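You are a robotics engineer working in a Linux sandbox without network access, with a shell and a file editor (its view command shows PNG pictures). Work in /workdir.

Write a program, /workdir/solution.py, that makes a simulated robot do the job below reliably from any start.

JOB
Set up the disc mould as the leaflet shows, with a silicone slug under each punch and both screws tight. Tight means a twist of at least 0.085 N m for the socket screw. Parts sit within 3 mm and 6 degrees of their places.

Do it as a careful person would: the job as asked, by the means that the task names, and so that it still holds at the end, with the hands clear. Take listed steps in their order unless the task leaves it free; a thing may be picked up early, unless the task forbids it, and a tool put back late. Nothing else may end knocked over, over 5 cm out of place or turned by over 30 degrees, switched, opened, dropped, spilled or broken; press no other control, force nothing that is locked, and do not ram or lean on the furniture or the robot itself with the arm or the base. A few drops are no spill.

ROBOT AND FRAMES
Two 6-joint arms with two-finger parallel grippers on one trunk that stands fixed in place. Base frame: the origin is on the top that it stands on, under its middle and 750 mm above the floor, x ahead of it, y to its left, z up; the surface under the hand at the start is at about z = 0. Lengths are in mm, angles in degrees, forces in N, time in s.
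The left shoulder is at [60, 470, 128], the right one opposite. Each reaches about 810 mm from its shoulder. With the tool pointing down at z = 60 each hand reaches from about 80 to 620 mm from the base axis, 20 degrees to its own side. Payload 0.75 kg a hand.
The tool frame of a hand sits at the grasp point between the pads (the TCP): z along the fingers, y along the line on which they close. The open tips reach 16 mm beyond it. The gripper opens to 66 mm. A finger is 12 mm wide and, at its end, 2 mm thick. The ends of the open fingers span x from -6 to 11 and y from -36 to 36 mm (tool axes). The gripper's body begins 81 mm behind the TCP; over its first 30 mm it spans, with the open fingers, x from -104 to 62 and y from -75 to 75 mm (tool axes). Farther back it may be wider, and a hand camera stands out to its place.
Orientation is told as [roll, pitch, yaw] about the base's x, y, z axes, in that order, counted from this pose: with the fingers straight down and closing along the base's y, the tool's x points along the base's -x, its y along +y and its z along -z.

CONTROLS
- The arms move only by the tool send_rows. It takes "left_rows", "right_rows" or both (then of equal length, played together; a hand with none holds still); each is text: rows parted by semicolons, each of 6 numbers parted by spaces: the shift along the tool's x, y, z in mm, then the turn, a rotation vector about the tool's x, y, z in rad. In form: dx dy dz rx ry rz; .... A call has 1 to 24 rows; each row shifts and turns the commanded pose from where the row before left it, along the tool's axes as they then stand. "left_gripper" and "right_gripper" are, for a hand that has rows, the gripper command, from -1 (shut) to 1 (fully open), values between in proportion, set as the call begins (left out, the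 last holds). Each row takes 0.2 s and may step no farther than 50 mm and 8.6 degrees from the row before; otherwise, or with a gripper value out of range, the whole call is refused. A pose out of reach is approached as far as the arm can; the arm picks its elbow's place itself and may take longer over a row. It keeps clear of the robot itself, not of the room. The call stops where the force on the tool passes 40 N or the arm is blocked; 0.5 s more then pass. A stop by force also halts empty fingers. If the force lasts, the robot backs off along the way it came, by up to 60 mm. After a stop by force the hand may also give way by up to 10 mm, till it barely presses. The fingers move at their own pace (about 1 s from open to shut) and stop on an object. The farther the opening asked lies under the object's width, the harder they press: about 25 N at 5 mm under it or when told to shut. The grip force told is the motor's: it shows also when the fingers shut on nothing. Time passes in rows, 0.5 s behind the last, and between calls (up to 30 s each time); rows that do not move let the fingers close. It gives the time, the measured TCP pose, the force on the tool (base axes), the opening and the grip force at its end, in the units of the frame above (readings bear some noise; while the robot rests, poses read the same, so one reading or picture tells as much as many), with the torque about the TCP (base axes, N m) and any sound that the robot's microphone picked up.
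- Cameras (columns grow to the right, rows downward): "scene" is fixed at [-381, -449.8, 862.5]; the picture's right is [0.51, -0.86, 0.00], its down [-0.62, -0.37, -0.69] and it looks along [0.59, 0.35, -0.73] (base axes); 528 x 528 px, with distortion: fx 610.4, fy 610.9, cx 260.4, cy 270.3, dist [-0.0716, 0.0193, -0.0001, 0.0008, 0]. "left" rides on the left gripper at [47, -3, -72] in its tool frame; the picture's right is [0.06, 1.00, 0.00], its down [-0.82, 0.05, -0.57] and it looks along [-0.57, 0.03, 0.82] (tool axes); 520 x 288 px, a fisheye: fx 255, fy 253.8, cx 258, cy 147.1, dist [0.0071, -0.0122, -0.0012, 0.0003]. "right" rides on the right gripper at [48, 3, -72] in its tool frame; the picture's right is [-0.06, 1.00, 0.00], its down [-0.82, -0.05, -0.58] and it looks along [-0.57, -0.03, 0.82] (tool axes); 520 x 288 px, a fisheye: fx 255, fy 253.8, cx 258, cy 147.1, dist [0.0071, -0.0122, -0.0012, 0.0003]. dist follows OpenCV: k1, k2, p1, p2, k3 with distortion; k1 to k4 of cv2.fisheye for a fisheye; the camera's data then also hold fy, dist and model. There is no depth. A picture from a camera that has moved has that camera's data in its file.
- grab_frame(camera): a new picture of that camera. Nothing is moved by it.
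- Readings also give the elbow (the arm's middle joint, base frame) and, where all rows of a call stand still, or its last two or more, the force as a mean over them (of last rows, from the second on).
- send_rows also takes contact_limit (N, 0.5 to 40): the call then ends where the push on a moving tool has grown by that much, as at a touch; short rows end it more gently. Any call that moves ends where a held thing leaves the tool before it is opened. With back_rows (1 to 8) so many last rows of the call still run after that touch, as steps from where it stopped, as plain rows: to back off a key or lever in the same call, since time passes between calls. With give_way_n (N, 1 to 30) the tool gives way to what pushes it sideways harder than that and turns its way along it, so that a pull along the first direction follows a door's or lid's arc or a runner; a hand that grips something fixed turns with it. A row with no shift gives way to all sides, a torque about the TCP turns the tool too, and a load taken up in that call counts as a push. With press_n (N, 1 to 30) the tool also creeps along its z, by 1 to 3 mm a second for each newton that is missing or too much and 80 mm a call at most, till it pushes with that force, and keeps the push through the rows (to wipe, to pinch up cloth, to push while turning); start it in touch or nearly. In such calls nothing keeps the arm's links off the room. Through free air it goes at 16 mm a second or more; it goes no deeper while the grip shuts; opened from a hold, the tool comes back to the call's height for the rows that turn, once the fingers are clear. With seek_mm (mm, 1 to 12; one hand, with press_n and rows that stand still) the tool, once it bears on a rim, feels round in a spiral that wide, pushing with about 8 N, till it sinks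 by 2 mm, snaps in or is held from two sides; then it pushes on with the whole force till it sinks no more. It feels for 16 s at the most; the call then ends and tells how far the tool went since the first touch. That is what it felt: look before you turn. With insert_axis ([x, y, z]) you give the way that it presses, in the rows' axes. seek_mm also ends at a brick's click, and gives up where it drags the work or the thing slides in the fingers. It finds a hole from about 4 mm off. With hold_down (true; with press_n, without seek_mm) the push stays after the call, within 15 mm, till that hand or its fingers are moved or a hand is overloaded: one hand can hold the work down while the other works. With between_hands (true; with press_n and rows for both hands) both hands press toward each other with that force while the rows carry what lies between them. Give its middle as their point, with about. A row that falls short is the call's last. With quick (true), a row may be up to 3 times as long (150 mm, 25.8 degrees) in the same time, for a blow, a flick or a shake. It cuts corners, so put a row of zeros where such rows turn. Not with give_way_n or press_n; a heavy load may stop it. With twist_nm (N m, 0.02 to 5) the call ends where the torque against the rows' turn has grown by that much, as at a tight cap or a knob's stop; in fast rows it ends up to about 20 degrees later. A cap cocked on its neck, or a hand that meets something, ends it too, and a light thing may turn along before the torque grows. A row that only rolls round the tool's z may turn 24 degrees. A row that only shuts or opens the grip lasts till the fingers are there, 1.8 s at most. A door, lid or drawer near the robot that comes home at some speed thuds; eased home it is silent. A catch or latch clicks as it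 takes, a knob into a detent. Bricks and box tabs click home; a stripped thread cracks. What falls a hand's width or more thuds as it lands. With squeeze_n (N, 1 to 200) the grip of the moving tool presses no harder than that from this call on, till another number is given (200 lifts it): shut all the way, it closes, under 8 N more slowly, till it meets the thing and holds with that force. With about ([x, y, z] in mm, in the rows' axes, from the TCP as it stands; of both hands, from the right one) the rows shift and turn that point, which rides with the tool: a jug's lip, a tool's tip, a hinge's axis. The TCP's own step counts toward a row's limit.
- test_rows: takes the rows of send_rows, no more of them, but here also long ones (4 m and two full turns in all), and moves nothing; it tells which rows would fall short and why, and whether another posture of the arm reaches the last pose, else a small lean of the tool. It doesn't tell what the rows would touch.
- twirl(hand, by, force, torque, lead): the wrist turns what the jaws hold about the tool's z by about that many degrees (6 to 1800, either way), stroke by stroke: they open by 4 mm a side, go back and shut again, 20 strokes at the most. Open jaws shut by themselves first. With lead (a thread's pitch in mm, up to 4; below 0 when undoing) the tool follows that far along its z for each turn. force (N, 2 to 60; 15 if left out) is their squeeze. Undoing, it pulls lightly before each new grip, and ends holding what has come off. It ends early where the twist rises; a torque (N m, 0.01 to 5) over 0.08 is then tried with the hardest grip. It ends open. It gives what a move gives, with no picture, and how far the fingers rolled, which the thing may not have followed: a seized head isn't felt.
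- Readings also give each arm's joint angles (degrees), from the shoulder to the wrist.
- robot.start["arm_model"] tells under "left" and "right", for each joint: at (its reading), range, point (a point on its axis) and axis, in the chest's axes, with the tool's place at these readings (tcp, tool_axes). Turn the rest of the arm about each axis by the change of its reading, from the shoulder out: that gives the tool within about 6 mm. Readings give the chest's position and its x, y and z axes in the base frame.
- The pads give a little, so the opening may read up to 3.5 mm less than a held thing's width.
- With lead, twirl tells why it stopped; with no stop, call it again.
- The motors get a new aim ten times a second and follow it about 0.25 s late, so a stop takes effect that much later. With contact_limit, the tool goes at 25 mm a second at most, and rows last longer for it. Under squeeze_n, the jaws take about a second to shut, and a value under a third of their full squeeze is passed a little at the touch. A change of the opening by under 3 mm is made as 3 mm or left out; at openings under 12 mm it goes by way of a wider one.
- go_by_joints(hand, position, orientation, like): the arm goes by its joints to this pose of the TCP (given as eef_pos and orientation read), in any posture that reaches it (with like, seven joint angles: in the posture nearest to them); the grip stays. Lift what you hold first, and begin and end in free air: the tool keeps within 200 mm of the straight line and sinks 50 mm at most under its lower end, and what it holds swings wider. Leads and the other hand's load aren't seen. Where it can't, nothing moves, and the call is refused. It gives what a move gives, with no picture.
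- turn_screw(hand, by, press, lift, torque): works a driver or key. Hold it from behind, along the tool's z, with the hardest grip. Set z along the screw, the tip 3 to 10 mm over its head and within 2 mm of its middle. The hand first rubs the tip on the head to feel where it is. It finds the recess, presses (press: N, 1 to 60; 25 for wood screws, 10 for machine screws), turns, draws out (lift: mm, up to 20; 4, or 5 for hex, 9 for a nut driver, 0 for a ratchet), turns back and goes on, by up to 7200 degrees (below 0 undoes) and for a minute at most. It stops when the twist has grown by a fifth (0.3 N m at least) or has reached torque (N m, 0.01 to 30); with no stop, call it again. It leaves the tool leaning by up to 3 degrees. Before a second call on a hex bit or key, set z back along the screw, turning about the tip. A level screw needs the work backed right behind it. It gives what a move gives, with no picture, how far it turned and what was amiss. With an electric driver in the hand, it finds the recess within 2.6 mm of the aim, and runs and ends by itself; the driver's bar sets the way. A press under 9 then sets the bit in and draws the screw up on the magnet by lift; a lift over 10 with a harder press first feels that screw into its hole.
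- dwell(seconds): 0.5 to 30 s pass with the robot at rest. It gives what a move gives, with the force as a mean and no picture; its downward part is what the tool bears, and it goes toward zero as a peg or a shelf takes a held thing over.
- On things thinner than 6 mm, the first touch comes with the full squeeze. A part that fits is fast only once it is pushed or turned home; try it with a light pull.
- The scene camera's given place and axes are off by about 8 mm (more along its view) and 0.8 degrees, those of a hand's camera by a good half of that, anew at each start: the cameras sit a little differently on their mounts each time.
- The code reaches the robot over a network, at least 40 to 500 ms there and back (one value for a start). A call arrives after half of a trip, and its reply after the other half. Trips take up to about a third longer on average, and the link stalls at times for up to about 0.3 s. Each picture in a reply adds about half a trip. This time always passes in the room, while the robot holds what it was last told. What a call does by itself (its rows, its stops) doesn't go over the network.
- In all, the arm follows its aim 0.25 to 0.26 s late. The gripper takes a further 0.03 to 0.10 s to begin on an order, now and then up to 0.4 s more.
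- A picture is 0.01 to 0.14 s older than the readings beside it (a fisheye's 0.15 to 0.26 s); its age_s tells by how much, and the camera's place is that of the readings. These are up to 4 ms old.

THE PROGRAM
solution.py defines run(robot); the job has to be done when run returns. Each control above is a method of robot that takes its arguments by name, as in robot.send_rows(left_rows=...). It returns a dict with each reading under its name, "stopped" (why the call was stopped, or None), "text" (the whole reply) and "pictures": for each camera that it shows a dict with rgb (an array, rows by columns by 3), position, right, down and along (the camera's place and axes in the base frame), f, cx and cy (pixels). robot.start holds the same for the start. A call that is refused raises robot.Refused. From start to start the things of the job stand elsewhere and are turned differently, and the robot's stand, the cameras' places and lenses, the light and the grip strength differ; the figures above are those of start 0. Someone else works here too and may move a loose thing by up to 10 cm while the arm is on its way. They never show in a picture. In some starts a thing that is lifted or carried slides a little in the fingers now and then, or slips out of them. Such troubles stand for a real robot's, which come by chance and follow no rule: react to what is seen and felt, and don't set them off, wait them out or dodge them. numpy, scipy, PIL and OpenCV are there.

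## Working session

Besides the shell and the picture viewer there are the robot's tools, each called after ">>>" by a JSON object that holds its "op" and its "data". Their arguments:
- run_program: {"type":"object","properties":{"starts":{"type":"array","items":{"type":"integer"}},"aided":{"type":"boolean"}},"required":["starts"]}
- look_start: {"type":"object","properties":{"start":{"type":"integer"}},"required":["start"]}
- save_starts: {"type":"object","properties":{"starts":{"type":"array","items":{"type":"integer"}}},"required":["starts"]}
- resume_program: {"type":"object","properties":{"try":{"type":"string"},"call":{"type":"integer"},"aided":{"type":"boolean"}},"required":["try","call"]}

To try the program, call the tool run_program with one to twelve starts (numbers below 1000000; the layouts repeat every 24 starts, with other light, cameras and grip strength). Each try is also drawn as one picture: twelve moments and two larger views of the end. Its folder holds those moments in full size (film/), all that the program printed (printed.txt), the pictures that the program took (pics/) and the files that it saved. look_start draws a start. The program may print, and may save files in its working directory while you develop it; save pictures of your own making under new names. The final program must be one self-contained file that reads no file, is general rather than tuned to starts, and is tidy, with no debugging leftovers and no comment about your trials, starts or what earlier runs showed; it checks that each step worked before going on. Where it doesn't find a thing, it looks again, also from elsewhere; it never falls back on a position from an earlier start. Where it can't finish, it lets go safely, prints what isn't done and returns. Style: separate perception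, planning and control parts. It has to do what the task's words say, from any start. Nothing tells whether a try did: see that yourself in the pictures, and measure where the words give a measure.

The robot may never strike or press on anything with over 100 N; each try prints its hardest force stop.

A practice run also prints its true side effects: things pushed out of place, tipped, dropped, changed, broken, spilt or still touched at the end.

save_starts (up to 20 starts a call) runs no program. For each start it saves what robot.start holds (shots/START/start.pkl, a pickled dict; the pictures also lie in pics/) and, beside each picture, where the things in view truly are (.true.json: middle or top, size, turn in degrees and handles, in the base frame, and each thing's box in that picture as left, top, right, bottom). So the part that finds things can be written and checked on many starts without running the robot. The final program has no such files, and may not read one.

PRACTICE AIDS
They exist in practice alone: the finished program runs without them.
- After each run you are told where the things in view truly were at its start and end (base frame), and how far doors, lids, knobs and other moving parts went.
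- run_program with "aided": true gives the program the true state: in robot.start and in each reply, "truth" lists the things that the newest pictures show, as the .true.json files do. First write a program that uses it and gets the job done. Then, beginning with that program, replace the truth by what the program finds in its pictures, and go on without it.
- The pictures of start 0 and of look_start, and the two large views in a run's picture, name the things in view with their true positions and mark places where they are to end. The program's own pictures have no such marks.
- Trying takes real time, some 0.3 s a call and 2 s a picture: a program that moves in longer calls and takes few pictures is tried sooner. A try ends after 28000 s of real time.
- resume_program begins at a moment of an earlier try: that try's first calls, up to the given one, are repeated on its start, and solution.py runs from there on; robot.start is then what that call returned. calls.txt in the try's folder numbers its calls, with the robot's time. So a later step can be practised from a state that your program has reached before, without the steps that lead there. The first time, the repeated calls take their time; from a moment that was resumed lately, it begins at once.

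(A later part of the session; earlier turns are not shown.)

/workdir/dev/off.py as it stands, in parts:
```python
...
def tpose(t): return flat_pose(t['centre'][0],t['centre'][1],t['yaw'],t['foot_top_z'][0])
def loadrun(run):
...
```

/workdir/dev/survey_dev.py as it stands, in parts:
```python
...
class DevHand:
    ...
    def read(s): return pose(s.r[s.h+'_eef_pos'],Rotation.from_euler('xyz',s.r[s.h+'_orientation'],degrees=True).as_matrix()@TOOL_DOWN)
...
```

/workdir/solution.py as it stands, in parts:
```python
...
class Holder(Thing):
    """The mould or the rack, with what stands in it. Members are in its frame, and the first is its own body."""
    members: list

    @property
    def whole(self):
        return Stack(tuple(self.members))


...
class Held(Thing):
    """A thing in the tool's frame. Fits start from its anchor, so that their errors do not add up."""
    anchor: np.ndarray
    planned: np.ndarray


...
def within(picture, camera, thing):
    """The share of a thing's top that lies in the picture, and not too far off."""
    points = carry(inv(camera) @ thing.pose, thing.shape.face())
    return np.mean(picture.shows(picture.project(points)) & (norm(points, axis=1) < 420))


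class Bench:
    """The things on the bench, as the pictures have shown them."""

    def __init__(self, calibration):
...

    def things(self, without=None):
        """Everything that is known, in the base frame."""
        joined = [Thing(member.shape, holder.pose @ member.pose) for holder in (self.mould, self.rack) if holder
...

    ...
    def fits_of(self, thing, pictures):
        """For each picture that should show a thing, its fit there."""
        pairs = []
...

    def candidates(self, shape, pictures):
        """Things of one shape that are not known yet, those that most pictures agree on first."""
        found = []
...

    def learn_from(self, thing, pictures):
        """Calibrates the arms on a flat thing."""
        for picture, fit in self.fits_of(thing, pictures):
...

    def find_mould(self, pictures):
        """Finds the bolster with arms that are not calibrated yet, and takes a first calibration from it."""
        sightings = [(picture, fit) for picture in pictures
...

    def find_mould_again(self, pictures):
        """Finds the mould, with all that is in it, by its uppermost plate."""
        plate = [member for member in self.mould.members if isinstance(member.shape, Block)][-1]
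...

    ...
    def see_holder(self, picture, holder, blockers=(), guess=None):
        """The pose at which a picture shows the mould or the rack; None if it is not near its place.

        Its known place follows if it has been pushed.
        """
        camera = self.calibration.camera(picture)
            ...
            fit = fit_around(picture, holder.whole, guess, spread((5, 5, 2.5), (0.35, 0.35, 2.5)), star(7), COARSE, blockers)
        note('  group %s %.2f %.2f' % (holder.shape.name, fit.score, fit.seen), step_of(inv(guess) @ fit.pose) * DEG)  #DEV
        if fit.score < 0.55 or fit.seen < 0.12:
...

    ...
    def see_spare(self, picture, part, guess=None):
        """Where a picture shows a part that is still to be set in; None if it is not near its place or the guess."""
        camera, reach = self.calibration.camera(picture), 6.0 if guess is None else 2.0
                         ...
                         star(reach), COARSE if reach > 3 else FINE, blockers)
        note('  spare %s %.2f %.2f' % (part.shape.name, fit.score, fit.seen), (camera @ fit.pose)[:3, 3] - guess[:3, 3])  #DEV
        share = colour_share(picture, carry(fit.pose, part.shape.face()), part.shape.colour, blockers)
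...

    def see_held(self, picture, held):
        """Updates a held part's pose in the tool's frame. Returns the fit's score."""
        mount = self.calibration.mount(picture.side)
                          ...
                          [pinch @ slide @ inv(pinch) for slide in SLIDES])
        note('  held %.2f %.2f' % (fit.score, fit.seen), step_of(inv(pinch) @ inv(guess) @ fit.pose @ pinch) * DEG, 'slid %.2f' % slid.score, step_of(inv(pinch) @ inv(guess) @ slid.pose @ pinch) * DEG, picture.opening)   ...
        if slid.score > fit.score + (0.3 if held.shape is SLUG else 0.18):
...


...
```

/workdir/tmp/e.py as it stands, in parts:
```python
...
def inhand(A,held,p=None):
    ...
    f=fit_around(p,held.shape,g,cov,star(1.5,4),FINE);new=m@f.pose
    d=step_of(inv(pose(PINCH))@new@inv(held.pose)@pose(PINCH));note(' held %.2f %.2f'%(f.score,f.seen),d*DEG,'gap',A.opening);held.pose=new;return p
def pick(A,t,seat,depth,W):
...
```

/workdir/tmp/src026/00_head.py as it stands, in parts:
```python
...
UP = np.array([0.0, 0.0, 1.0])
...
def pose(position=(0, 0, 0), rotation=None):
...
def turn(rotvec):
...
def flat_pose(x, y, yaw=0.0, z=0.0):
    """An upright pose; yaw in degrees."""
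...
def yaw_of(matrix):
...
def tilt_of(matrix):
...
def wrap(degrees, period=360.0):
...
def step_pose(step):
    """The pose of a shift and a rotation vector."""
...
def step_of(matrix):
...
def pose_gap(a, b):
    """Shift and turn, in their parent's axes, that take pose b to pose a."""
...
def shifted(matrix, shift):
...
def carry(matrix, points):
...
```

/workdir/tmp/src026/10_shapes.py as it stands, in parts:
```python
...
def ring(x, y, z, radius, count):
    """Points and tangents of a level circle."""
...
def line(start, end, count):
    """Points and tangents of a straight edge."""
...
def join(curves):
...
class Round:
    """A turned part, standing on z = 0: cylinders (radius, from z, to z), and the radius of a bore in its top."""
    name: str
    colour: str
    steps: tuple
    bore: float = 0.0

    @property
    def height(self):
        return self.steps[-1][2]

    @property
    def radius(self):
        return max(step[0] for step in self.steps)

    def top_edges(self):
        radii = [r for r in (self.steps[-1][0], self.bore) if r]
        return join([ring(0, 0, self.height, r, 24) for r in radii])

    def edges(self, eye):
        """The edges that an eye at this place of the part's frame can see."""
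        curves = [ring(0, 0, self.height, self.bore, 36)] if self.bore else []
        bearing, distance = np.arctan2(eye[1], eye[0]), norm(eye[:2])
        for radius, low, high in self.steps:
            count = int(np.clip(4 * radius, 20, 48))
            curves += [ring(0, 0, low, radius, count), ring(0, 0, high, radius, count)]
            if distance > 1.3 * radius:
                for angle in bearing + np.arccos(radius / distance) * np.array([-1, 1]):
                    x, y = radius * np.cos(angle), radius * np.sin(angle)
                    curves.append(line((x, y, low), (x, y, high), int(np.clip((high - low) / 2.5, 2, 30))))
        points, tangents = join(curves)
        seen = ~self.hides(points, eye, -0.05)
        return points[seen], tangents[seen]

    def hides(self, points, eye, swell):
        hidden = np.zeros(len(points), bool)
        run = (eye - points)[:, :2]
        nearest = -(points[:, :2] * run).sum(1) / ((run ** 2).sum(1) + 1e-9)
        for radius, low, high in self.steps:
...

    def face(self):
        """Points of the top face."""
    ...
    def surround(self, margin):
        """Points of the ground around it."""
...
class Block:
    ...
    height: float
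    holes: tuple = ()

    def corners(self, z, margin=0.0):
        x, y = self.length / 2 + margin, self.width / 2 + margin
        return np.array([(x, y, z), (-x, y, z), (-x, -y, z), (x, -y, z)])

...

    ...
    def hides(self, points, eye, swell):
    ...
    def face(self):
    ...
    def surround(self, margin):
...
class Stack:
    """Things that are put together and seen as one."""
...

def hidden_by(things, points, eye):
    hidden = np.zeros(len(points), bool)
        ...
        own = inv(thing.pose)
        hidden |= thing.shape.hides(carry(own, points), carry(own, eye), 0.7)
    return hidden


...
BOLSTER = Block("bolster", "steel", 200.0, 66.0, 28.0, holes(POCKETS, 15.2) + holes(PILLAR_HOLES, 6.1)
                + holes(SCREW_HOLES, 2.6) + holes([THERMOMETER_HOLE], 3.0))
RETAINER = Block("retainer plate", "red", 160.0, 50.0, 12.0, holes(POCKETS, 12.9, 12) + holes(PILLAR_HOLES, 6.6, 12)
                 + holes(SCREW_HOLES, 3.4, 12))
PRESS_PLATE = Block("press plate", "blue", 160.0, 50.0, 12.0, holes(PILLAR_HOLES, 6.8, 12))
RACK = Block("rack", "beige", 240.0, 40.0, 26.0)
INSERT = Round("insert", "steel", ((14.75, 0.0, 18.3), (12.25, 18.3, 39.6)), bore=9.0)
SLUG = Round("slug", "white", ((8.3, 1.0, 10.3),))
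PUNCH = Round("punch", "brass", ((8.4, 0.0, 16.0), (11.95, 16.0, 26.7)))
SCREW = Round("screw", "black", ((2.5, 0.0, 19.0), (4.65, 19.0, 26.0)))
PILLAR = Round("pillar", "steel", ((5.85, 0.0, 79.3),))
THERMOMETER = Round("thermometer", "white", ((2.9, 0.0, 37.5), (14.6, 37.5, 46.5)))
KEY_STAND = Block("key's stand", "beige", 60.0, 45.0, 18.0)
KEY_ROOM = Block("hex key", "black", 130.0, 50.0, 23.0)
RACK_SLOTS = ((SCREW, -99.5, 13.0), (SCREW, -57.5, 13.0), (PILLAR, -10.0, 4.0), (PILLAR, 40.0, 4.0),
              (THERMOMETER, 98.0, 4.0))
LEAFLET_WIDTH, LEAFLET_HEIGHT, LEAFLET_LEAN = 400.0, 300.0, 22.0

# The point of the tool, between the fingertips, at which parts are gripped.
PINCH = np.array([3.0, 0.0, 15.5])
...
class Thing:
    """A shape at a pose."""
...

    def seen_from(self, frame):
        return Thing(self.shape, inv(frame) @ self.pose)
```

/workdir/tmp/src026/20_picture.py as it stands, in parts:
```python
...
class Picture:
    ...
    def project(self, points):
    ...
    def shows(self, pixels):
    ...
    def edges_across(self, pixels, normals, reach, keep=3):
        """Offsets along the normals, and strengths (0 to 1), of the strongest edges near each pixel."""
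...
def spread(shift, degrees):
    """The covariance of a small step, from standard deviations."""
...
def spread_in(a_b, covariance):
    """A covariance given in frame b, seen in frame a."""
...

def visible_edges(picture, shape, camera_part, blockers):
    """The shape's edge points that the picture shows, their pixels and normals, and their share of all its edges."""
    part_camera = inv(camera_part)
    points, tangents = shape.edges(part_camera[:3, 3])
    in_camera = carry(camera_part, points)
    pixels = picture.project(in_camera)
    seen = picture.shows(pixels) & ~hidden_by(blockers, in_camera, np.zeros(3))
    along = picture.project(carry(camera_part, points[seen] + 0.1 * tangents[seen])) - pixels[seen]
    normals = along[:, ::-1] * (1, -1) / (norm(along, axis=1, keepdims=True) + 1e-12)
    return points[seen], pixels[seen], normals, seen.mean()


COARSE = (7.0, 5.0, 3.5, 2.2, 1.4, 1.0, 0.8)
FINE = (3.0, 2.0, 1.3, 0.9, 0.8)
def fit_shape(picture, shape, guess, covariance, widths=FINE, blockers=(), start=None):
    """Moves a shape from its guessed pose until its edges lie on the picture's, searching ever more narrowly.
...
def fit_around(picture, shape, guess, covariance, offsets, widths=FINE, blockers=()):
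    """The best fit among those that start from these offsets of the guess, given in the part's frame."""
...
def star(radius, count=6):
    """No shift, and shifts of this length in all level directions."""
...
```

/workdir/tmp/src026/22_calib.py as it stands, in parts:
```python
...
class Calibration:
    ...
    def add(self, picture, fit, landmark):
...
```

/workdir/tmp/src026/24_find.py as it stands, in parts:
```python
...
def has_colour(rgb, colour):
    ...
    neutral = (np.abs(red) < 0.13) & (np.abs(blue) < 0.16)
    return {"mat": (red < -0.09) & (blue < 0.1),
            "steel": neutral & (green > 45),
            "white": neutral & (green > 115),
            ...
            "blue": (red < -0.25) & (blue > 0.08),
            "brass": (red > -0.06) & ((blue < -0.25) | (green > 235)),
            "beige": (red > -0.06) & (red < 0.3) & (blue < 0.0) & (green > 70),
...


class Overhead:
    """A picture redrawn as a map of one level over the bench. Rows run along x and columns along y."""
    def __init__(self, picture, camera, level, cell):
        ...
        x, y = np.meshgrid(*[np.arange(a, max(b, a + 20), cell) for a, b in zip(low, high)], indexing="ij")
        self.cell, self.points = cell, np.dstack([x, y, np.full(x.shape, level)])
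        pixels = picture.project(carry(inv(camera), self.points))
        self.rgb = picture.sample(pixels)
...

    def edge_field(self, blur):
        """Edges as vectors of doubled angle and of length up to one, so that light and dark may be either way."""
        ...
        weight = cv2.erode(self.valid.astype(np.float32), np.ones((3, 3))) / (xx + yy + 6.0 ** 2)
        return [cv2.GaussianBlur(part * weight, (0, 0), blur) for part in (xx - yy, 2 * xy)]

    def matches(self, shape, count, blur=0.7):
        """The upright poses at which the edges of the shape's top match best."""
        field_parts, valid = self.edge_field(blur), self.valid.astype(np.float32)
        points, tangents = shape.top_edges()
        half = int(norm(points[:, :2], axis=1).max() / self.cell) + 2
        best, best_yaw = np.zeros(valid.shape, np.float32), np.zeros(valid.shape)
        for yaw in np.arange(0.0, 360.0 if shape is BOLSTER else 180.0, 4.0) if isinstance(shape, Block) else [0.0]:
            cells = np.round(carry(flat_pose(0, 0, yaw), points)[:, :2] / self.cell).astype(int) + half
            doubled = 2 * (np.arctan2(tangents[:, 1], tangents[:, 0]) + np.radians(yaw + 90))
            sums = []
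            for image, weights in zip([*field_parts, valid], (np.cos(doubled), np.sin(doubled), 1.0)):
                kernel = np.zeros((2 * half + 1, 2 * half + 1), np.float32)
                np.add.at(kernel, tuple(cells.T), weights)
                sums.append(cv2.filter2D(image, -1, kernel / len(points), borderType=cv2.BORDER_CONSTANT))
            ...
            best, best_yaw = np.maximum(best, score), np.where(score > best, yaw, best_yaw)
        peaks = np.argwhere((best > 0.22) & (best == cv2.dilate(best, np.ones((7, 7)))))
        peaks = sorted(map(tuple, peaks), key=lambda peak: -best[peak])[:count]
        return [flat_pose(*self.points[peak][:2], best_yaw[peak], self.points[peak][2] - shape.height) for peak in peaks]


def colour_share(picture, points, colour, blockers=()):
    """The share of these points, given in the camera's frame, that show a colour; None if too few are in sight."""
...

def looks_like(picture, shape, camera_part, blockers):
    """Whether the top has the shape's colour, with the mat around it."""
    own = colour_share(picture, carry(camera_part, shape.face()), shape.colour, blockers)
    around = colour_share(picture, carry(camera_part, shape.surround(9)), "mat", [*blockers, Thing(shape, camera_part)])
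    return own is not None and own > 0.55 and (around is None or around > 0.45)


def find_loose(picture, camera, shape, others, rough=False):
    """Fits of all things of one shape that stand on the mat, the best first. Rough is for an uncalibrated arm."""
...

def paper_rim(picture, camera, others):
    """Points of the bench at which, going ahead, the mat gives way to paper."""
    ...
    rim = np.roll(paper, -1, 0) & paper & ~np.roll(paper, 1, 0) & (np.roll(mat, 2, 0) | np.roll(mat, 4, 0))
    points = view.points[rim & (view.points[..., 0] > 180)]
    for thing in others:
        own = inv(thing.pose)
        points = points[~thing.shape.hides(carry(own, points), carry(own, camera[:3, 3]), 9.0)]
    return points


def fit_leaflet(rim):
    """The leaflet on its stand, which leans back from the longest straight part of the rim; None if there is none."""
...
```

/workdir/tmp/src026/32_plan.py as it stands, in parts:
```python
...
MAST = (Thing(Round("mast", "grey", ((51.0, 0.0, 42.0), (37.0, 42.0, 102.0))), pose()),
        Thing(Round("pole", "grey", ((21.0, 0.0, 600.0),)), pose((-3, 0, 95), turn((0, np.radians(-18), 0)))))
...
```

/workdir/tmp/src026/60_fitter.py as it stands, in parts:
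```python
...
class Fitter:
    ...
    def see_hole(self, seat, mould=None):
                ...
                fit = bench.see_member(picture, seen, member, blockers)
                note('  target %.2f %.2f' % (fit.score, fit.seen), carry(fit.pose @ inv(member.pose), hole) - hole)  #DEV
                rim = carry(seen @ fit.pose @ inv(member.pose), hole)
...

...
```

```bash
cd /workdir && python - <<'E'
import re
def sub(f,a,b,n=1):
    s=open(f).read();assert s.count(a)>=1,(f,a);open(f,'w').write(s.replace(a,b,n))
f='src/10_shapes.py'
sub(f,'''    """A turned part, standing on z = 0: cylinders (radius, from z, to z), and the radius of a bore in its top."""
    name: str
    colour: str
    steps: tuple
    bore: float = 0.0
''','''    """A turned part, standing on z = 0: cylinders (radius, from z, to z), and the radius of a bore in its top.

    Its rests are the tilts at which it may lie once it has fallen over.
    """
    name: str
    colour: str
    steps: tuple
    bore: float = 0.0
    rests: tuple = ()
''')
sub(f,'''    holes: tuple = ()

''','''    holes: tuple = ()
    rests = ()

''')
sub(f,'''bore=9.0)
SLUG = Round("slug", "white", ((8.3, 1.0, 10.3),))
PUNCH = Round("punch", "brass", ((8.4, 0.0, 16.0), (11.95, 16.0, 26.7)))
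SCREW = Round("screw", "black", ((2.5, 0.0, 19.0), (4.65, 19.0, 26.0)))
PILLAR = Round("pillar", "steel", ((5.85, 0.0, 79.3),))
THERMOMETER = Round("thermometer", "white", ((2.9, 0.0, 37.5), (14.6, 37.5, 46.5)))''','''bore=9.0, rests=(90, 180))
SLUG = Round("slug", "white", ((8.3, 1.0, 10.3),), rests=(90,))
PUNCH = Round("punch", "brass", ((8.4, 0.0, 16.0), (11.95, 16.0, 26.7)), rests=(76, 180))
SCREW = Round("screw", "black", ((2.5, 0.0, 19.0), (4.65, 19.0, 26.0)), rests=(83, 180))
PILLAR = Round("pillar", "steel", ((5.85, 0.0, 79.3),), rests=(90,))
THERMOMETER = Round("thermometer", "white", ((2.9, 0.0, 37.5), (14.6, 37.5, 46.5)), rests=(73, 90, 180))''')
sub(f,'''              (THERMOMETER, 98.0, 4.0))
''','''              (THERMOMETER, 98.0, 4.0))
RACKED = (SCREW, PILLAR, THERMOMETER)
''')
sub(f,'''    def seen_from(self, frame):
        return Thing(self.shape, inv(frame) @ self.pose)
''','''    @property
    def middle(self):
        return carry(self.pose, UP * self.shape.height / 2)

    @property
    def fallen(self):
        return tilt_of(self.pose) > 45

    def seen_from(self, frame):
        return Thing(self.shape, inv(frame) @ self.pose)


def tilted(shape, middle, yaw, tilt):
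    """The pose of a part with its middle at this place, and its top tilted toward this yaw."""
    return flat_pose(*middle[:2], yaw, middle[2]) @ pose(rotation=turn((0, np.radians(tilt), 0))) @ pose(-UP * shape.height / 2)


def resting(shape, place, yaw, tilt):
    """The pose of a part that rests on the bench with its middle over this place."""
    if not tilt:
        return flat_pose(*place[:2], yaw)
    sunk = tilted(shape, (*place[:2], 0), yaw, tilt)
    return shifted(sunk, -UP * carry(sunk, [(r, 0, z) for r, low, high in shape.steps for z in (low, high)])[:, 2].min())


def at_rest(shape, matrix):
    """The nearest pose with a tilt at which the part can rest. A turned part that stands has no yaw."""
    tilt = min((0, *shape.rests), key=lambda rest: abs(rest - tilt_of(matrix)))
    lies = np.degrees(np.arctan2(matrix[1, 2], matrix[0, 2])) if tilt % 180 else 0.0
    return tilted(shape, Thing(shape, matrix).middle, yaw_of(matrix) if isinstance(shape, Block) else lies, tilt)
''')
f='src/20_picture.py'
s=open(f).read()
s+='''

def fit_resting(picture, camera, thing, covariance, offsets, widths, blockers, shape=None):
    """Fits a thing of the base frame. Covariance and offsets are given in level axes at its middle."""
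    level = inv(thing.pose) @ pose(thing.middle)
    return fit_around(picture, shape or thing.shape, inv(camera) @ thing.pose, spread_in(level, covariance),
                      [level @ offset @ inv(level) for offset in offsets], widths, blockers)
'''
open(f,'w').write(s)
f='src/24_find.py'
sub(f,'''    return {"mat": (red < -0.09) & (blue < 0.1),
''','''    mat = (red < -0.09) & (blue < 0.1)
    return {"mat": mat,
            "mat or its sheen": mat | ((red < 0.03) & (np.abs(blue) < 0.16) & (green < 140)),
''')
sub(f,'''            "brass": (red > -0.06) & ((blue < -0.25) | (green > 235)),''','''            "brass": (red > -0.06) & ((blue < -0.25) | (green > 200)),''')
sub(f,'''        self.cell, self.points = cell, np.dstack([x, y, np.full(x.shape, level)])
''','''        self.eye, self.cell, self.points = camera[:3, 3], cell, np.dstack([x, y, np.full(x.shape, level)])
''')
sub(f,'''        return [cv2.GaussianBlur(part * weight, (0, 0), blur) for part in (xx - yy, 2 * xy)]
''','''        return [cv2.GaussianBlur(part * weight, (0, 0), blur) for part in (xx - yy, 2 * xy)]

    def peaks(self, values, least, count):
        """The cells of the highest local maxima."""
        cells = np.argwhere((values > least) & (values == cv2.dilate(values, np.ones((7, 7)))))
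        return sorted(map(tuple, cells), key=lambda cell: -values[cell])[:count]

    def busy_places(self, size, others, count):
        """The places that have most edges within about this size, apart from those of the known things."""
        edges = np.maximum(np.hypot(*self.edge_field(0.5)) - 0.25, 0)
        cells = tuple(np.argwhere(edges > 0).T)
        edges[cells] *= ~hidden_by(others, self.points[cells], self.eye, 5.0)
        density = cv2.GaussianBlur(edges, (0, 0), size / 3 / self.cell)
        return [self.points[cell] for cell in self.peaks(density, 0.3 / size, count)]
''')
sub(f,'''        peaks = np.argwhere((best > 0.22) & (best == cv2.dilate(best, np.ones((7, 7)))))
        peaks = sorted(map(tuple, peaks), key=lambda peak: -best[peak])[:count]
        return [flat_pose(*self.points[peak][:2], best_yaw[peak], self.points[peak][2] - shape.height) for peak in peaks]
''','''        return [flat_pose(*self.points[cell][:2], best_yaw[cell], self.points[cell][2] - shape.height)
                for cell in self.peaks(best, 0.22, count)]
''')
sub(f,'''def looks_like(picture, shape, camera_part, blockers):
    """Whether the top has the shape's colour, with the mat around it."""
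    own = colour_share(picture, carry(camera_part, shape.face()), shape.colour, blockers)
    around = colour_share(picture, carry(camera_part, shape.surround(9)), "mat", [*blockers, Thing(shape, camera_part)])
    return own is not None and own > 0.55 and (around is None or around > 0.45)
''','''def has_its_colour(picture, shape, camera_part, blockers, fallen=False):
    """Whether the top has the shape's colour. The side of a fallen part has lights and shades, but is not green."""
    if fallen:
        axis = line(UP, UP * (shape.height - 1), 16)[0]
        mat = colour_share(picture, carry(camera_part, axis), "mat", blockers)
        return mat is not None and mat < 0.5
    return (colour_share(picture, carry(camera_part, shape.face()), shape.colour, blockers) or 0) > 0.5


def looks_like(picture, shape, camera_part, blockers, fallen=False):
    """Whether a thing has its colour, with the mat around it."""
    if fallen:
        points = join([ring(0, 0, z, shape.radius + 7, 12) for z in (-7, shape.height / 2, shape.height + 7)])[0]
    else:
        points = shape.surround(9)
    around = colour_share(picture, carry(camera_part, points), "mat or its sheen", [*blockers, Thing(shape, camera_part)])
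    return has_its_colour(picture, shape, camera_part, blockers, fallen) and (around is None or around > 0.5)
''')
sub(f,'''def paper_rim(''','''def find_fallen(picture, camera, shape, others):
    """Fits of the things of one shape that have fallen over on the mat."""
    blockers, found = [other.seen_from(camera) for other in others], []
    for place in Overhead(picture, camera, shape.radius, 1.5).busy_places(max(shape.height, 2 * shape.radius), others, 6):
        guesses = [Thing(shape, resting(shape, place, yaw, tilt)) for tilt in shape.rests
                   for yaw in (range(0, 360, 24) if tilt < 180 else [0])]
        fits = [fit_resting(picture, camera, guess, spread((6, 6, 1), (1, 1, 14)), [pose()], COARSE, blockers)
                for guess in guesses if looks_like(picture, shape, inv(camera) @ guess.pose, blockers, fallen=True)]
        found += [fit for fit in sorted(fits, key=lambda fit: -fit.score)[:1] if fit.score > 0.58 and fit.seen > 0.5]
    return found


def paper_rim(''')
sub('src/10_shapes.py','''def hidden_by(things, points, eye):''','''def hidden_by(things, points, eye, swell=0.7):''')
sub('src/10_shapes.py','''carry(own, eye), 0.7)''','''carry(own, eye), swell)''')
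sub(f,'''    points = view.points[rim & (view.points[..., 0] > 180)]
    for thing in others:
        own = inv(thing.pose)
        points = points[~thing.shape.hides(carry(own, points), carry(own, camera[:3, 3]), 9.0)]
    return points
''','''    points = view.points[rim & (view.points[..., 0] > 180)]
    return points[~hidden_by(others, points, view.eye, 9.0)]
''')
E
cat > src/26_bench.py <<'E'


# ======================================================================================================
# Perception: what lies where
# ======================================================================================================

HELD_SPREAD = spread((0.7, 0.3, 0.5), (0.8, 2.0, 1))
SLID_SPREAD = spread((3.0, 0.5, 4.0), (2, 8, 3))
SLIDES = [step_pose((x, 0, z, 0, np.radians(pivot), 0)) for x in (-4, 0, 4) for z in (-3, 0, 3, 7) for pivot in (-10, 0, 10)]
COCKINGS = [pose()] + [pose(rotation=turn(axis)) for axis in ring(0, 0, 0, np.radians(9), 5)[0]]


@dataclass(eq=False)
class Holder(Thing):
    """The mould or the rack, with what stands in it. Members are in its frame, and the first is its own body."""
    members: list

    @property
    def whole(self):
        return Stack(tuple(self.members))


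@dataclass(eq=False)
class Held(Thing):
    """A thing in the tool's frame. Fits start from its anchor, so that their errors do not add up."""
    anchor: np.ndarray
    planned: np.ndarray
    width: float


def upright(matrix, level=None):
    return flat_pose(*matrix[:2, 3], yaw_of(matrix), matrix[2, 3] if level is None else level)


def within(picture, camera, thing):
    """The share of a thing's top that lies in the picture, and not too far off."""
    points = carry(inv(camera) @ thing.pose, thing.shape.face())
    return np.mean(picture.shows(picture.project(points)) & (norm(points, axis=1) < 420))


def shows_ring_in_bore(picture, camera_insert, radius, height):
    """How clearly a picture shows a ring that lies down in an insert's bore, from 0 to 1."""
    eye, (points, tangents) = inv(camera_insert)[:3, 3], ring(0, 0, height, radius, 48)
    at_mouth = points + (eye - points) * (INSERT.height - height) / (eye[2] - height)
    seen = (norm(at_mouth[:, :2], axis=1) < INSERT.bore - 1) & picture.shows(picture.project(carry(camera_insert, points)))
    if seen.sum() < 8:
        return 0.0
    pixels, normals = pixels_and_normals(picture, camera_insert, points[seen], tangents[seen])
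    offsets, strength = picture.edges_across(pixels, normals, 3)
    return (strength * np.exp(-0.5 * offsets ** 2)).max(1).mean()


class Bench:
    """The things on the bench, as the pictures have shown them."""

    def __init__(self, calibration):
        self.calibration = calibration
        self.mould = self.rack = self.leaflet = self.key = None
        self.racked = [Thing(RACK, pose()), *(Thing(shape, pose((x, 0, z))) for shape, x, z in RACK_SLOTS)]
        self.loose = []
        self.mirages = []

    def things(self, without=None):
        """Everything that is known, in the base frame."""
        joined = [Thing(member.shape, holder.pose @ member.pose) for holder in (self.mould, self.rack) if holder
                  for member in holder.members if without not in (holder, member)]
        return joined + [thing for thing in (*self.loose, self.leaflet) if thing and thing is not without]

    def blockers(self, camera, without=None):
        return [thing.seen_from(camera) for thing in (*self.things(without), *MAST)]

    def pose_of(self, part):
        return at_rest(part.shape, self.rack.pose @ part.pose if part in self.racked else part.pose)

    def spares(self, shape):
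        return [part for part in self.loose + (self.racked if self.rack else []) if part.shape is shape]

    def forget(self, part):
        (self.racked if part in self.racked else self.loose).remove(part)

    def refute(self, part):
        """Forgets a part that a close look has not borne out. What is refuted twice is not believed again."""
        self.mirages.append(Thing(part.shape, self.pose_of(part)))
        self.forget(part)

    def is_mirage(self, thing):
        return sum(old.shape is thing.shape and old.fallen == thing.fallen and norm(old.middle - thing.middle) < 10
                   for old in self.mirages) > 1

    def fits_of(self, thing, pictures):
        """For each picture that should show a thing, its fit there."""
        pairs = []
        for picture in pictures:
            camera = self.calibration.camera(picture)
            if within(picture, camera, thing) > 0.4:
                blockers = self.blockers(camera, thing)
                fit = fit_resting(picture, camera, thing, spread((4, 4, 2), (0.6, 0.6, 5 if thing.fallen else 2)), star(4, 3),
                                  COARSE[1:], blockers, thing.whole if isinstance(thing, Holder) else None)
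                if not looks_like(picture, thing.shape, fit.pose, blockers, thing.fallen):
                    fit.score = min(fit.score, 0.3)
                pairs += [(picture, fit)] * bool(fit.seen > 0.3)
        return pairs

    def candidates(self, shape, pictures, fallen=False):
        """Things of one shape that are not known yet, those that most pictures agree on first."""
        found, others = [], [*self.things(), *MAST]
        for picture in pictures:
            camera = self.calibration.camera(picture)
            fits = find_loose(picture, camera, shape, others)
            if fallen and shape.rests:
                fits += find_fallen(picture, camera, shape, others + [self.key] * bool(self.key))
            for fit in fits:
                seen = on_bench(shape, camera @ fit.pose)
                found += ([Holder(RACK, seen @ flat_pose(0, 0, half), self.racked) for half in (0, 180)] if shape is RACK
                          else [Thing(shape, seen)])
        distinct = [a for k, a in enumerate(found) if not self.is_mirage(a)
                    and not any(norm(pose_gap(a.pose, b.pose) * (1, 1, 1, 9, 9, 9)) < 5 for b in found[:k])]
        support = {thing: sum(fit.seen ** 2 * (fit.score - 0.5) for _, fit in self.fits_of(thing, pictures))
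                   for thing in distinct}
        ranked = []
        for thing in sorted(distinct, key=lambda thing: -support[thing]):
            apart = max(18, shape.height / 2)
            if support[thing] > 0.04 and all(norm(thing.middle - other.middle) > apart for other in ranked):
                ranked.append(thing)
        note('cands', shape.name, [(t.middle[:2].round().tolist(), round(tilt_of(t.pose)), round(yaw_of(t.pose)), round(float(support[t]), 2)) for t in ranked])  #DEV
        return ranked

    def learn_from(self, thing, pictures):
        """Calibrates the arms on a flat thing."""
        for picture, fit in self.fits_of(thing, pictures):
            if fit.score > (0.6 if thing is self.rack else 0.75) and fit.seen > 0.45:
                self.calibration.add(picture, fit, thing)

    def find_mould(self, pictures):
        """Finds the bolster with arms that are not calibrated yet, and takes a first calibration from it."""
        sightings = [(picture, fit) for picture in pictures
                     for fit in find_loose(picture, self.calibration.camera(picture), BOLSTER, list(MAST), rough=True)]
        sightings.sort(key=lambda pair: -pair[1].seen * (pair[1].score - 0.65))
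        mould, chosen = None, {}
        for picture, fit in sightings:
            seen = upright(self.calibration.camera(picture) @ fit.pose, 0.0)
            note('bolster', picture.side, '%.2f %.2f' % (fit.score, fit.seen), seen[:2, 3], round(yaw_of(seen)))  #DEV
            mould = mould or Holder(BOLSTER, seen, [Thing(BOLSTER, pose())])
            if abs(wrap(yaw_of(seen) - yaw_of(mould.pose))) < 15 and norm(seen[:3, 3] - mould.place) < 70:
                chosen.setdefault(picture.side, (picture, fit))
        if len(chosen) < len(self.calibration.arms):
            return False
        self.mould = mould
        for picture, fit in chosen.values():
            self.calibration.add(picture, fit, mould)
        return True

    def find_mould_again(self, pictures):
        """Finds the mould, with all that is in it, by its uppermost plate."""
        plate = [member for member in self.mould.members if isinstance(member.shape, Block)][-1]
        best = (0.08, None)
        for picture in pictures:
            camera = self.calibration.camera(picture)
            for guess in Overhead(picture, camera, plate.place[2] + plate.shape.height, 2.5).matches(plate.shape, 2):
                for half in (0, 180):
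                    fit = fit_shape(picture, self.mould.whole, inv(camera) @ guess @ flat_pose(0, 0, half) @ inv(plate.pose),
                                    spread((4, 4, 2), (0.6, 0.6, 3)), COARSE[1:])
                    best = max(best, (fit.seen * (fit.score - 0.6), camera @ fit.pose), key=lambda option: option[0])
        if best[1] is not None:
            self.mould.pose = upright(best[1], 0.0)
        return best[1] is not None

    def find_leaflet(self, pictures):
        self.leaflet = None
        self.leaflet = fit_leaflet(np.vstack([paper_rim(p, self.calibration.camera(p), self.things()) for p in pictures]))

    def find_rack(self, pictures):
        """Looks for the rack, unless the pictures bear out its known place or do not show that."""
        if self.rack is None or max((fit.score for _, fit in self.fits_of(self.rack, pictures)), default=1) < 0.55:
            self.rack = None
            self.rack = next(iter(self.candidates(RACK, pictures)), None)

    def find_key(self, pictures):
        for stand in self.candidates(KEY_STAND, pictures)[:1]:
            self.key = Thing(KEY_ROOM, stand.pose)

    def see_holder(self, picture, holder, blockers=(), guess=None):
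        """The pose at which a picture shows the mould or the rack; None if it is not near its place.

        Its known place follows if it has been pushed.
        """
        camera = self.calibration.camera(picture)
        guess = inv(camera) @ (holder.pose if guess is None else guess)
        fit = fit_around(picture, holder.whole, guess, spread((2, 2, 2.5), (0.35, 0.35, 0.5)),
                         [pose(UP * z) for z in (0, -3, 3)], COARSE[2:], blockers)
        if fit.score < 0.6 and fit.seen > 0.12:
            fit = fit_around(picture, holder.whole, guess, spread((5, 5, 2.5), (0.35, 0.35, 2.5)), star(7), COARSE, blockers)
        note('  group %s %.2f %.2f' % (holder.shape.name, fit.score, fit.seen), step_of(inv(guess) @ fit.pose) * DEG)  #DEV
        if fit.score < 0.55 or fit.seen < 0.12:
            return None
        seen = camera @ fit.pose
        if norm(pose_gap(seen, holder.pose) * (1, 1, 0, 0, 0, 80)) > 2.5:
            holder.pose = upright(seen, 0.0)
        return seen

    def see_member(self, picture, mould, member, blockers=(), rise=0.0, cocked=False):
        """The fit, in the mould's frame, of a part that is in it. It may stand higher by up to rise, or be cocked."""
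        camera_mould = inv(self.calibration.camera(picture)) @ mould
        others = [*blockers, *(Thing(m.shape, camera_mould @ m.pose) for m in self.mould.members if m is not member)]
        tilt = 5.0 if cocked else 0.05 + rise / 12
        covariance = spread((1.5, 1.5, rise / 3) if cocked else (0.4, 0.4, 0.2 + rise / 3), (tilt, tilt, 0.5))
        offsets = [pose(UP * z) @ cocking for z in np.arange(0, rise + 1, 3) for cocking in (COCKINGS if cocked else [pose()])]
        fit = fit_around(picture, member.shape, camera_mould @ member.pose, covariance, offsets, FINE[1:], others)
        if rise and not has_its_colour(picture, member.shape, fit.pose, others):
            fit.score = min(fit.score, 0.3)
        fit.pose = inv(camera_mould) @ fit.pose
        return fit

    def see_slug(self, picture, mould, slug):
        """Above zero if a picture shows the top of a slug down in its insert, below zero if it shows the bare bottom."""
        insert = min((m for m in self.mould.members if m.shape is INSERT), key=lambda m: norm(m.place - slug.place))
        camera_insert = inv(self.calibration.camera(picture)) @ mould @ self.see_member(picture, mould, insert).pose
        return (shows_ring_in_bore(picture, camera_insert, SLUG_TOP_RADIUS, BORE_BOTTOM + SLUG_THICKNESS)
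                - shows_ring_in_bore(picture, camera_insert, INSERT.bore, BORE_BOTTOM))

    def see_spare(self, picture, part, guess=None):
        """Where a picture shows a part that is still to be set in; None if it is not near its place or the guess."""
        camera, reach = self.calibration.camera(picture), 6.0 if guess is None else 2.0
        if guess is None and part in self.racked:
            rack = self.see_holder(picture, self.rack)
            if rack is not None:
                guess, reach = at_rest(part.shape, rack @ part.pose), 2.0
        thing = Thing(part.shape, self.pose_of(part) if guess is None else guess)
        blockers, flat = self.blockers(camera, part), isinstance(part.shape, Block)
        fit = fit_resting(picture, camera, thing, spread((reach, reach, 2 if flat else 0.3), (0.3, 0.3, 3)), star(reach),
                          COARSE if reach > 3 else FINE, blockers)
        note('  spare %s %.2f %.2f' % (part.shape.name, fit.score, fit.seen), pose_gap(camera @ fit.pose, thing.pose) * DEG)  #DEV
        coloured = any(has_its_colour(picture, part.shape, fit.pose, blockers, fallen) for fallen in (thing.fallen, True))
        return at_rest(part.shape, camera @ fit.pose) if fit.score > 0.5 and coloured else None

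    def see_held(self, picture, held):
        """Updates a held part's pose in the tool's frame. Returns the fit's score."""
        mount = self.calibration.mount(picture.side)
        guess, pinch = inv(mount) @ held.anchor, inv(held.anchor) @ pose(PINCH)
        fit = fit_shape(picture, held.shape, guess, spread_in(pinch, HELD_SPREAD), FINE[1:])
        slid = fit_around(picture, held.shape, guess, spread_in(pinch, SLID_SPREAD),
                          [pinch @ slide @ inv(pinch) for slide in SLIDES])
        note('  held %.2f %.2f' % (fit.score, fit.seen), step_of(inv(pinch) @ inv(guess) @ fit.pose @ pinch) * DEG, 'slid %.2f' % slid.score, step_of(inv(pinch) @ inv(guess) @ slid.pose @ pinch) * DEG, picture.opening)  #DEV
        if slid.score > fit.score + (0.3 if held.shape is SLUG else 0.18):
            fit, held.anchor = slid, mount @ slid.pose
        held.pose = mount @ fit.pose
        return fit.score
E
python - <<'E'
def sub(f,a,b,n=1):
    s=open(f).read();assert s.count(a)>=1,(f,a);open(f,'w').write(s.replace(a,b,n))
f='/workdir/src/20_picture.py'
sub(f,'''def visible_edges(''','''def pixels_and_normals(picture, camera_part, points, tangents):
    pixels = picture.project(carry(camera_part, points))
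    along = picture.project(carry(camera_part, points + 0.1 * tangents)) - pixels
    return pixels, along[:, ::-1] * (1, -1) / (norm(along, axis=1, keepdims=True) + 1e-12)


def visible_edges(''')
sub(f,'''    part_camera = inv(camera_part)
    points, tangents = shape.edges(part_camera[:3, 3])
    in_camera = carry(camera_part, points)
    pixels = picture.project(in_camera)
    seen = picture.shows(pixels) & ~hidden_by(blockers, in_camera, np.zeros(3))
    along = picture.project(carry(camera_part, points[seen] + 0.1 * tangents[seen])) - pixels[seen]
    normals = along[:, ::-1] * (1, -1) / (norm(along, axis=1, keepdims=True) + 1e-12)
    return points[seen], pixels[seen], normals, seen.mean()
''','''    points, tangents = shape.edges(inv(camera_part)[:3, 3])
    pixels, normals = pixels_and_normals(picture, camera_part, points, tangents)
    seen = picture.shows(pixels) & ~hidden_by(blockers, carry(camera_part, points), np.zeros(3))
    return points[seen], pixels[seen], normals[seen], seen.sum() / max(len(seen), 1)
''')
f='/workdir/src/10_shapes.py'
sub(f,'''LEAFLET_WIDTH,''','''BORE_BOTTOM, SLUG_THICKNESS, SLUG_TOP_RADIUS = 20.0, 11.0, 7.6
LEAFLET_WIDTH,''')
s=open(f).read()
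s=s[:s.index('def at_rest')]+'''def rest_of(shape, matrix):
    """The middle, yaw and tilt of the nearest pose in which a part can rest. A turned part that stands has no yaw."""
    tilt = min((0, *shape.rests), key=lambda rest: abs(rest - tilt_of(matrix)))
    lies = np.degrees(np.arctan2(matrix[1, 2], matrix[0, 2])) if tilt % 180 else 0.0
    return Thing(shape, matrix).middle, yaw_of(matrix) if isinstance(shape, Block) else lies, tilt


def at_rest(shape, matrix):
    return tilted(shape, *rest_of(shape, matrix))


def on_bench(shape, matrix):
    return resting(shape, *rest_of(shape, matrix))
'''
open(f,'w').write(s)
E
cat > tmp/ff.py <<'E'
# usage: ff.py RUN a b shape : search for fallen parts in pictures a..b, with the others taken from the truth
exec(open('/workdir/dev/off.py').read())
exec(open('/workdir/src/70_job.py').read().split('def run')[0])
def note(*a): print(*a)
DEG=1
NAMES={'cavity insert':INSERT,'retainer plate':RETAINER,'press plate':PRESS_PLATE,'brass punch':PUNCH,'silicone slug':SLUG,'socket screw':SCREW,'guide pillar':PILLAR,'stem thermometer':THERMOMETER,'mould bolster':BOLSTER,'pin holder':RACK}
run,a,b=sys.argv[1],int(sys.argv[2]),int(sys.argv[3])
d,cal,pics=loadrun(run);ps=[p for p in pics if a<=p.n<=b];print([p.n for p in ps])
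T={(t['name'],tuple(t['centre'])):t for p in ps for t in p.truth}
print([(t['name'],t['centre'],t['tilt']) for t in T.values() if t['tilt']>30])
for nm in sys.argv[4:]:
    shape=globals()[nm];bn=Bench(cal)
    bn.find_leaflet([p for p in pics if p.n<=80])
    bn.loose=[Thing(NAMES[t['name']],tpose(t)) for t in T.values() if t['name'] in NAMES and t['tilt']<30 and (NAMES[t['name']] is not shape or t['foot_top_z'][0]>2)]
    if not any(t.shape is RACK for t in bn.loose): bn.find_rack([p for p in pics if p.n<=80 and p.side=='right']);bn.racked[1:]=[]
    bn.find_key([p for p in pics if p.n<=80 and p.side=='right'])
    t0=time.time();bn.candidates(shape,ps,True);print(time.time()-t0)
E
python tmp/ff.py 026_start10 744 765 PUNCH SLUG SCREW PILLAR THERMOMETER INSERT | grep -v "cands r\|cands k"
```

```text
[744, 747, 750, 753, 756, 759, 762, 765]
[('brass punch', [92.0, -196.0, 11.0], 76)]
cands punch [([78.0, -151.0], 0, 0, 1.95), ([92.0, -196.0], 76, 173, 0.96), ([3.0, -272.0], 0, 0, 0.68)]
18.24171781539917
cands slug [([89.0, -191.0], 90, -9, 0.85), ([338.0, -102.0], 90, 178, 0.15)]
16.228891849517822
cands screw [([93.0, -190.0], 83, 166, 0.67), ([334.0, -140.0], 83, -91, 0.36)]
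12.392563819885254
cands pillar []
5.774805545806885
cands thermometer [([274.0, 106.0], 90, 180, 0.11)]
13.865400791168213
cands insert [([279.0, -221.0], 90, 3, 0.46)]
13.27056097984314
```

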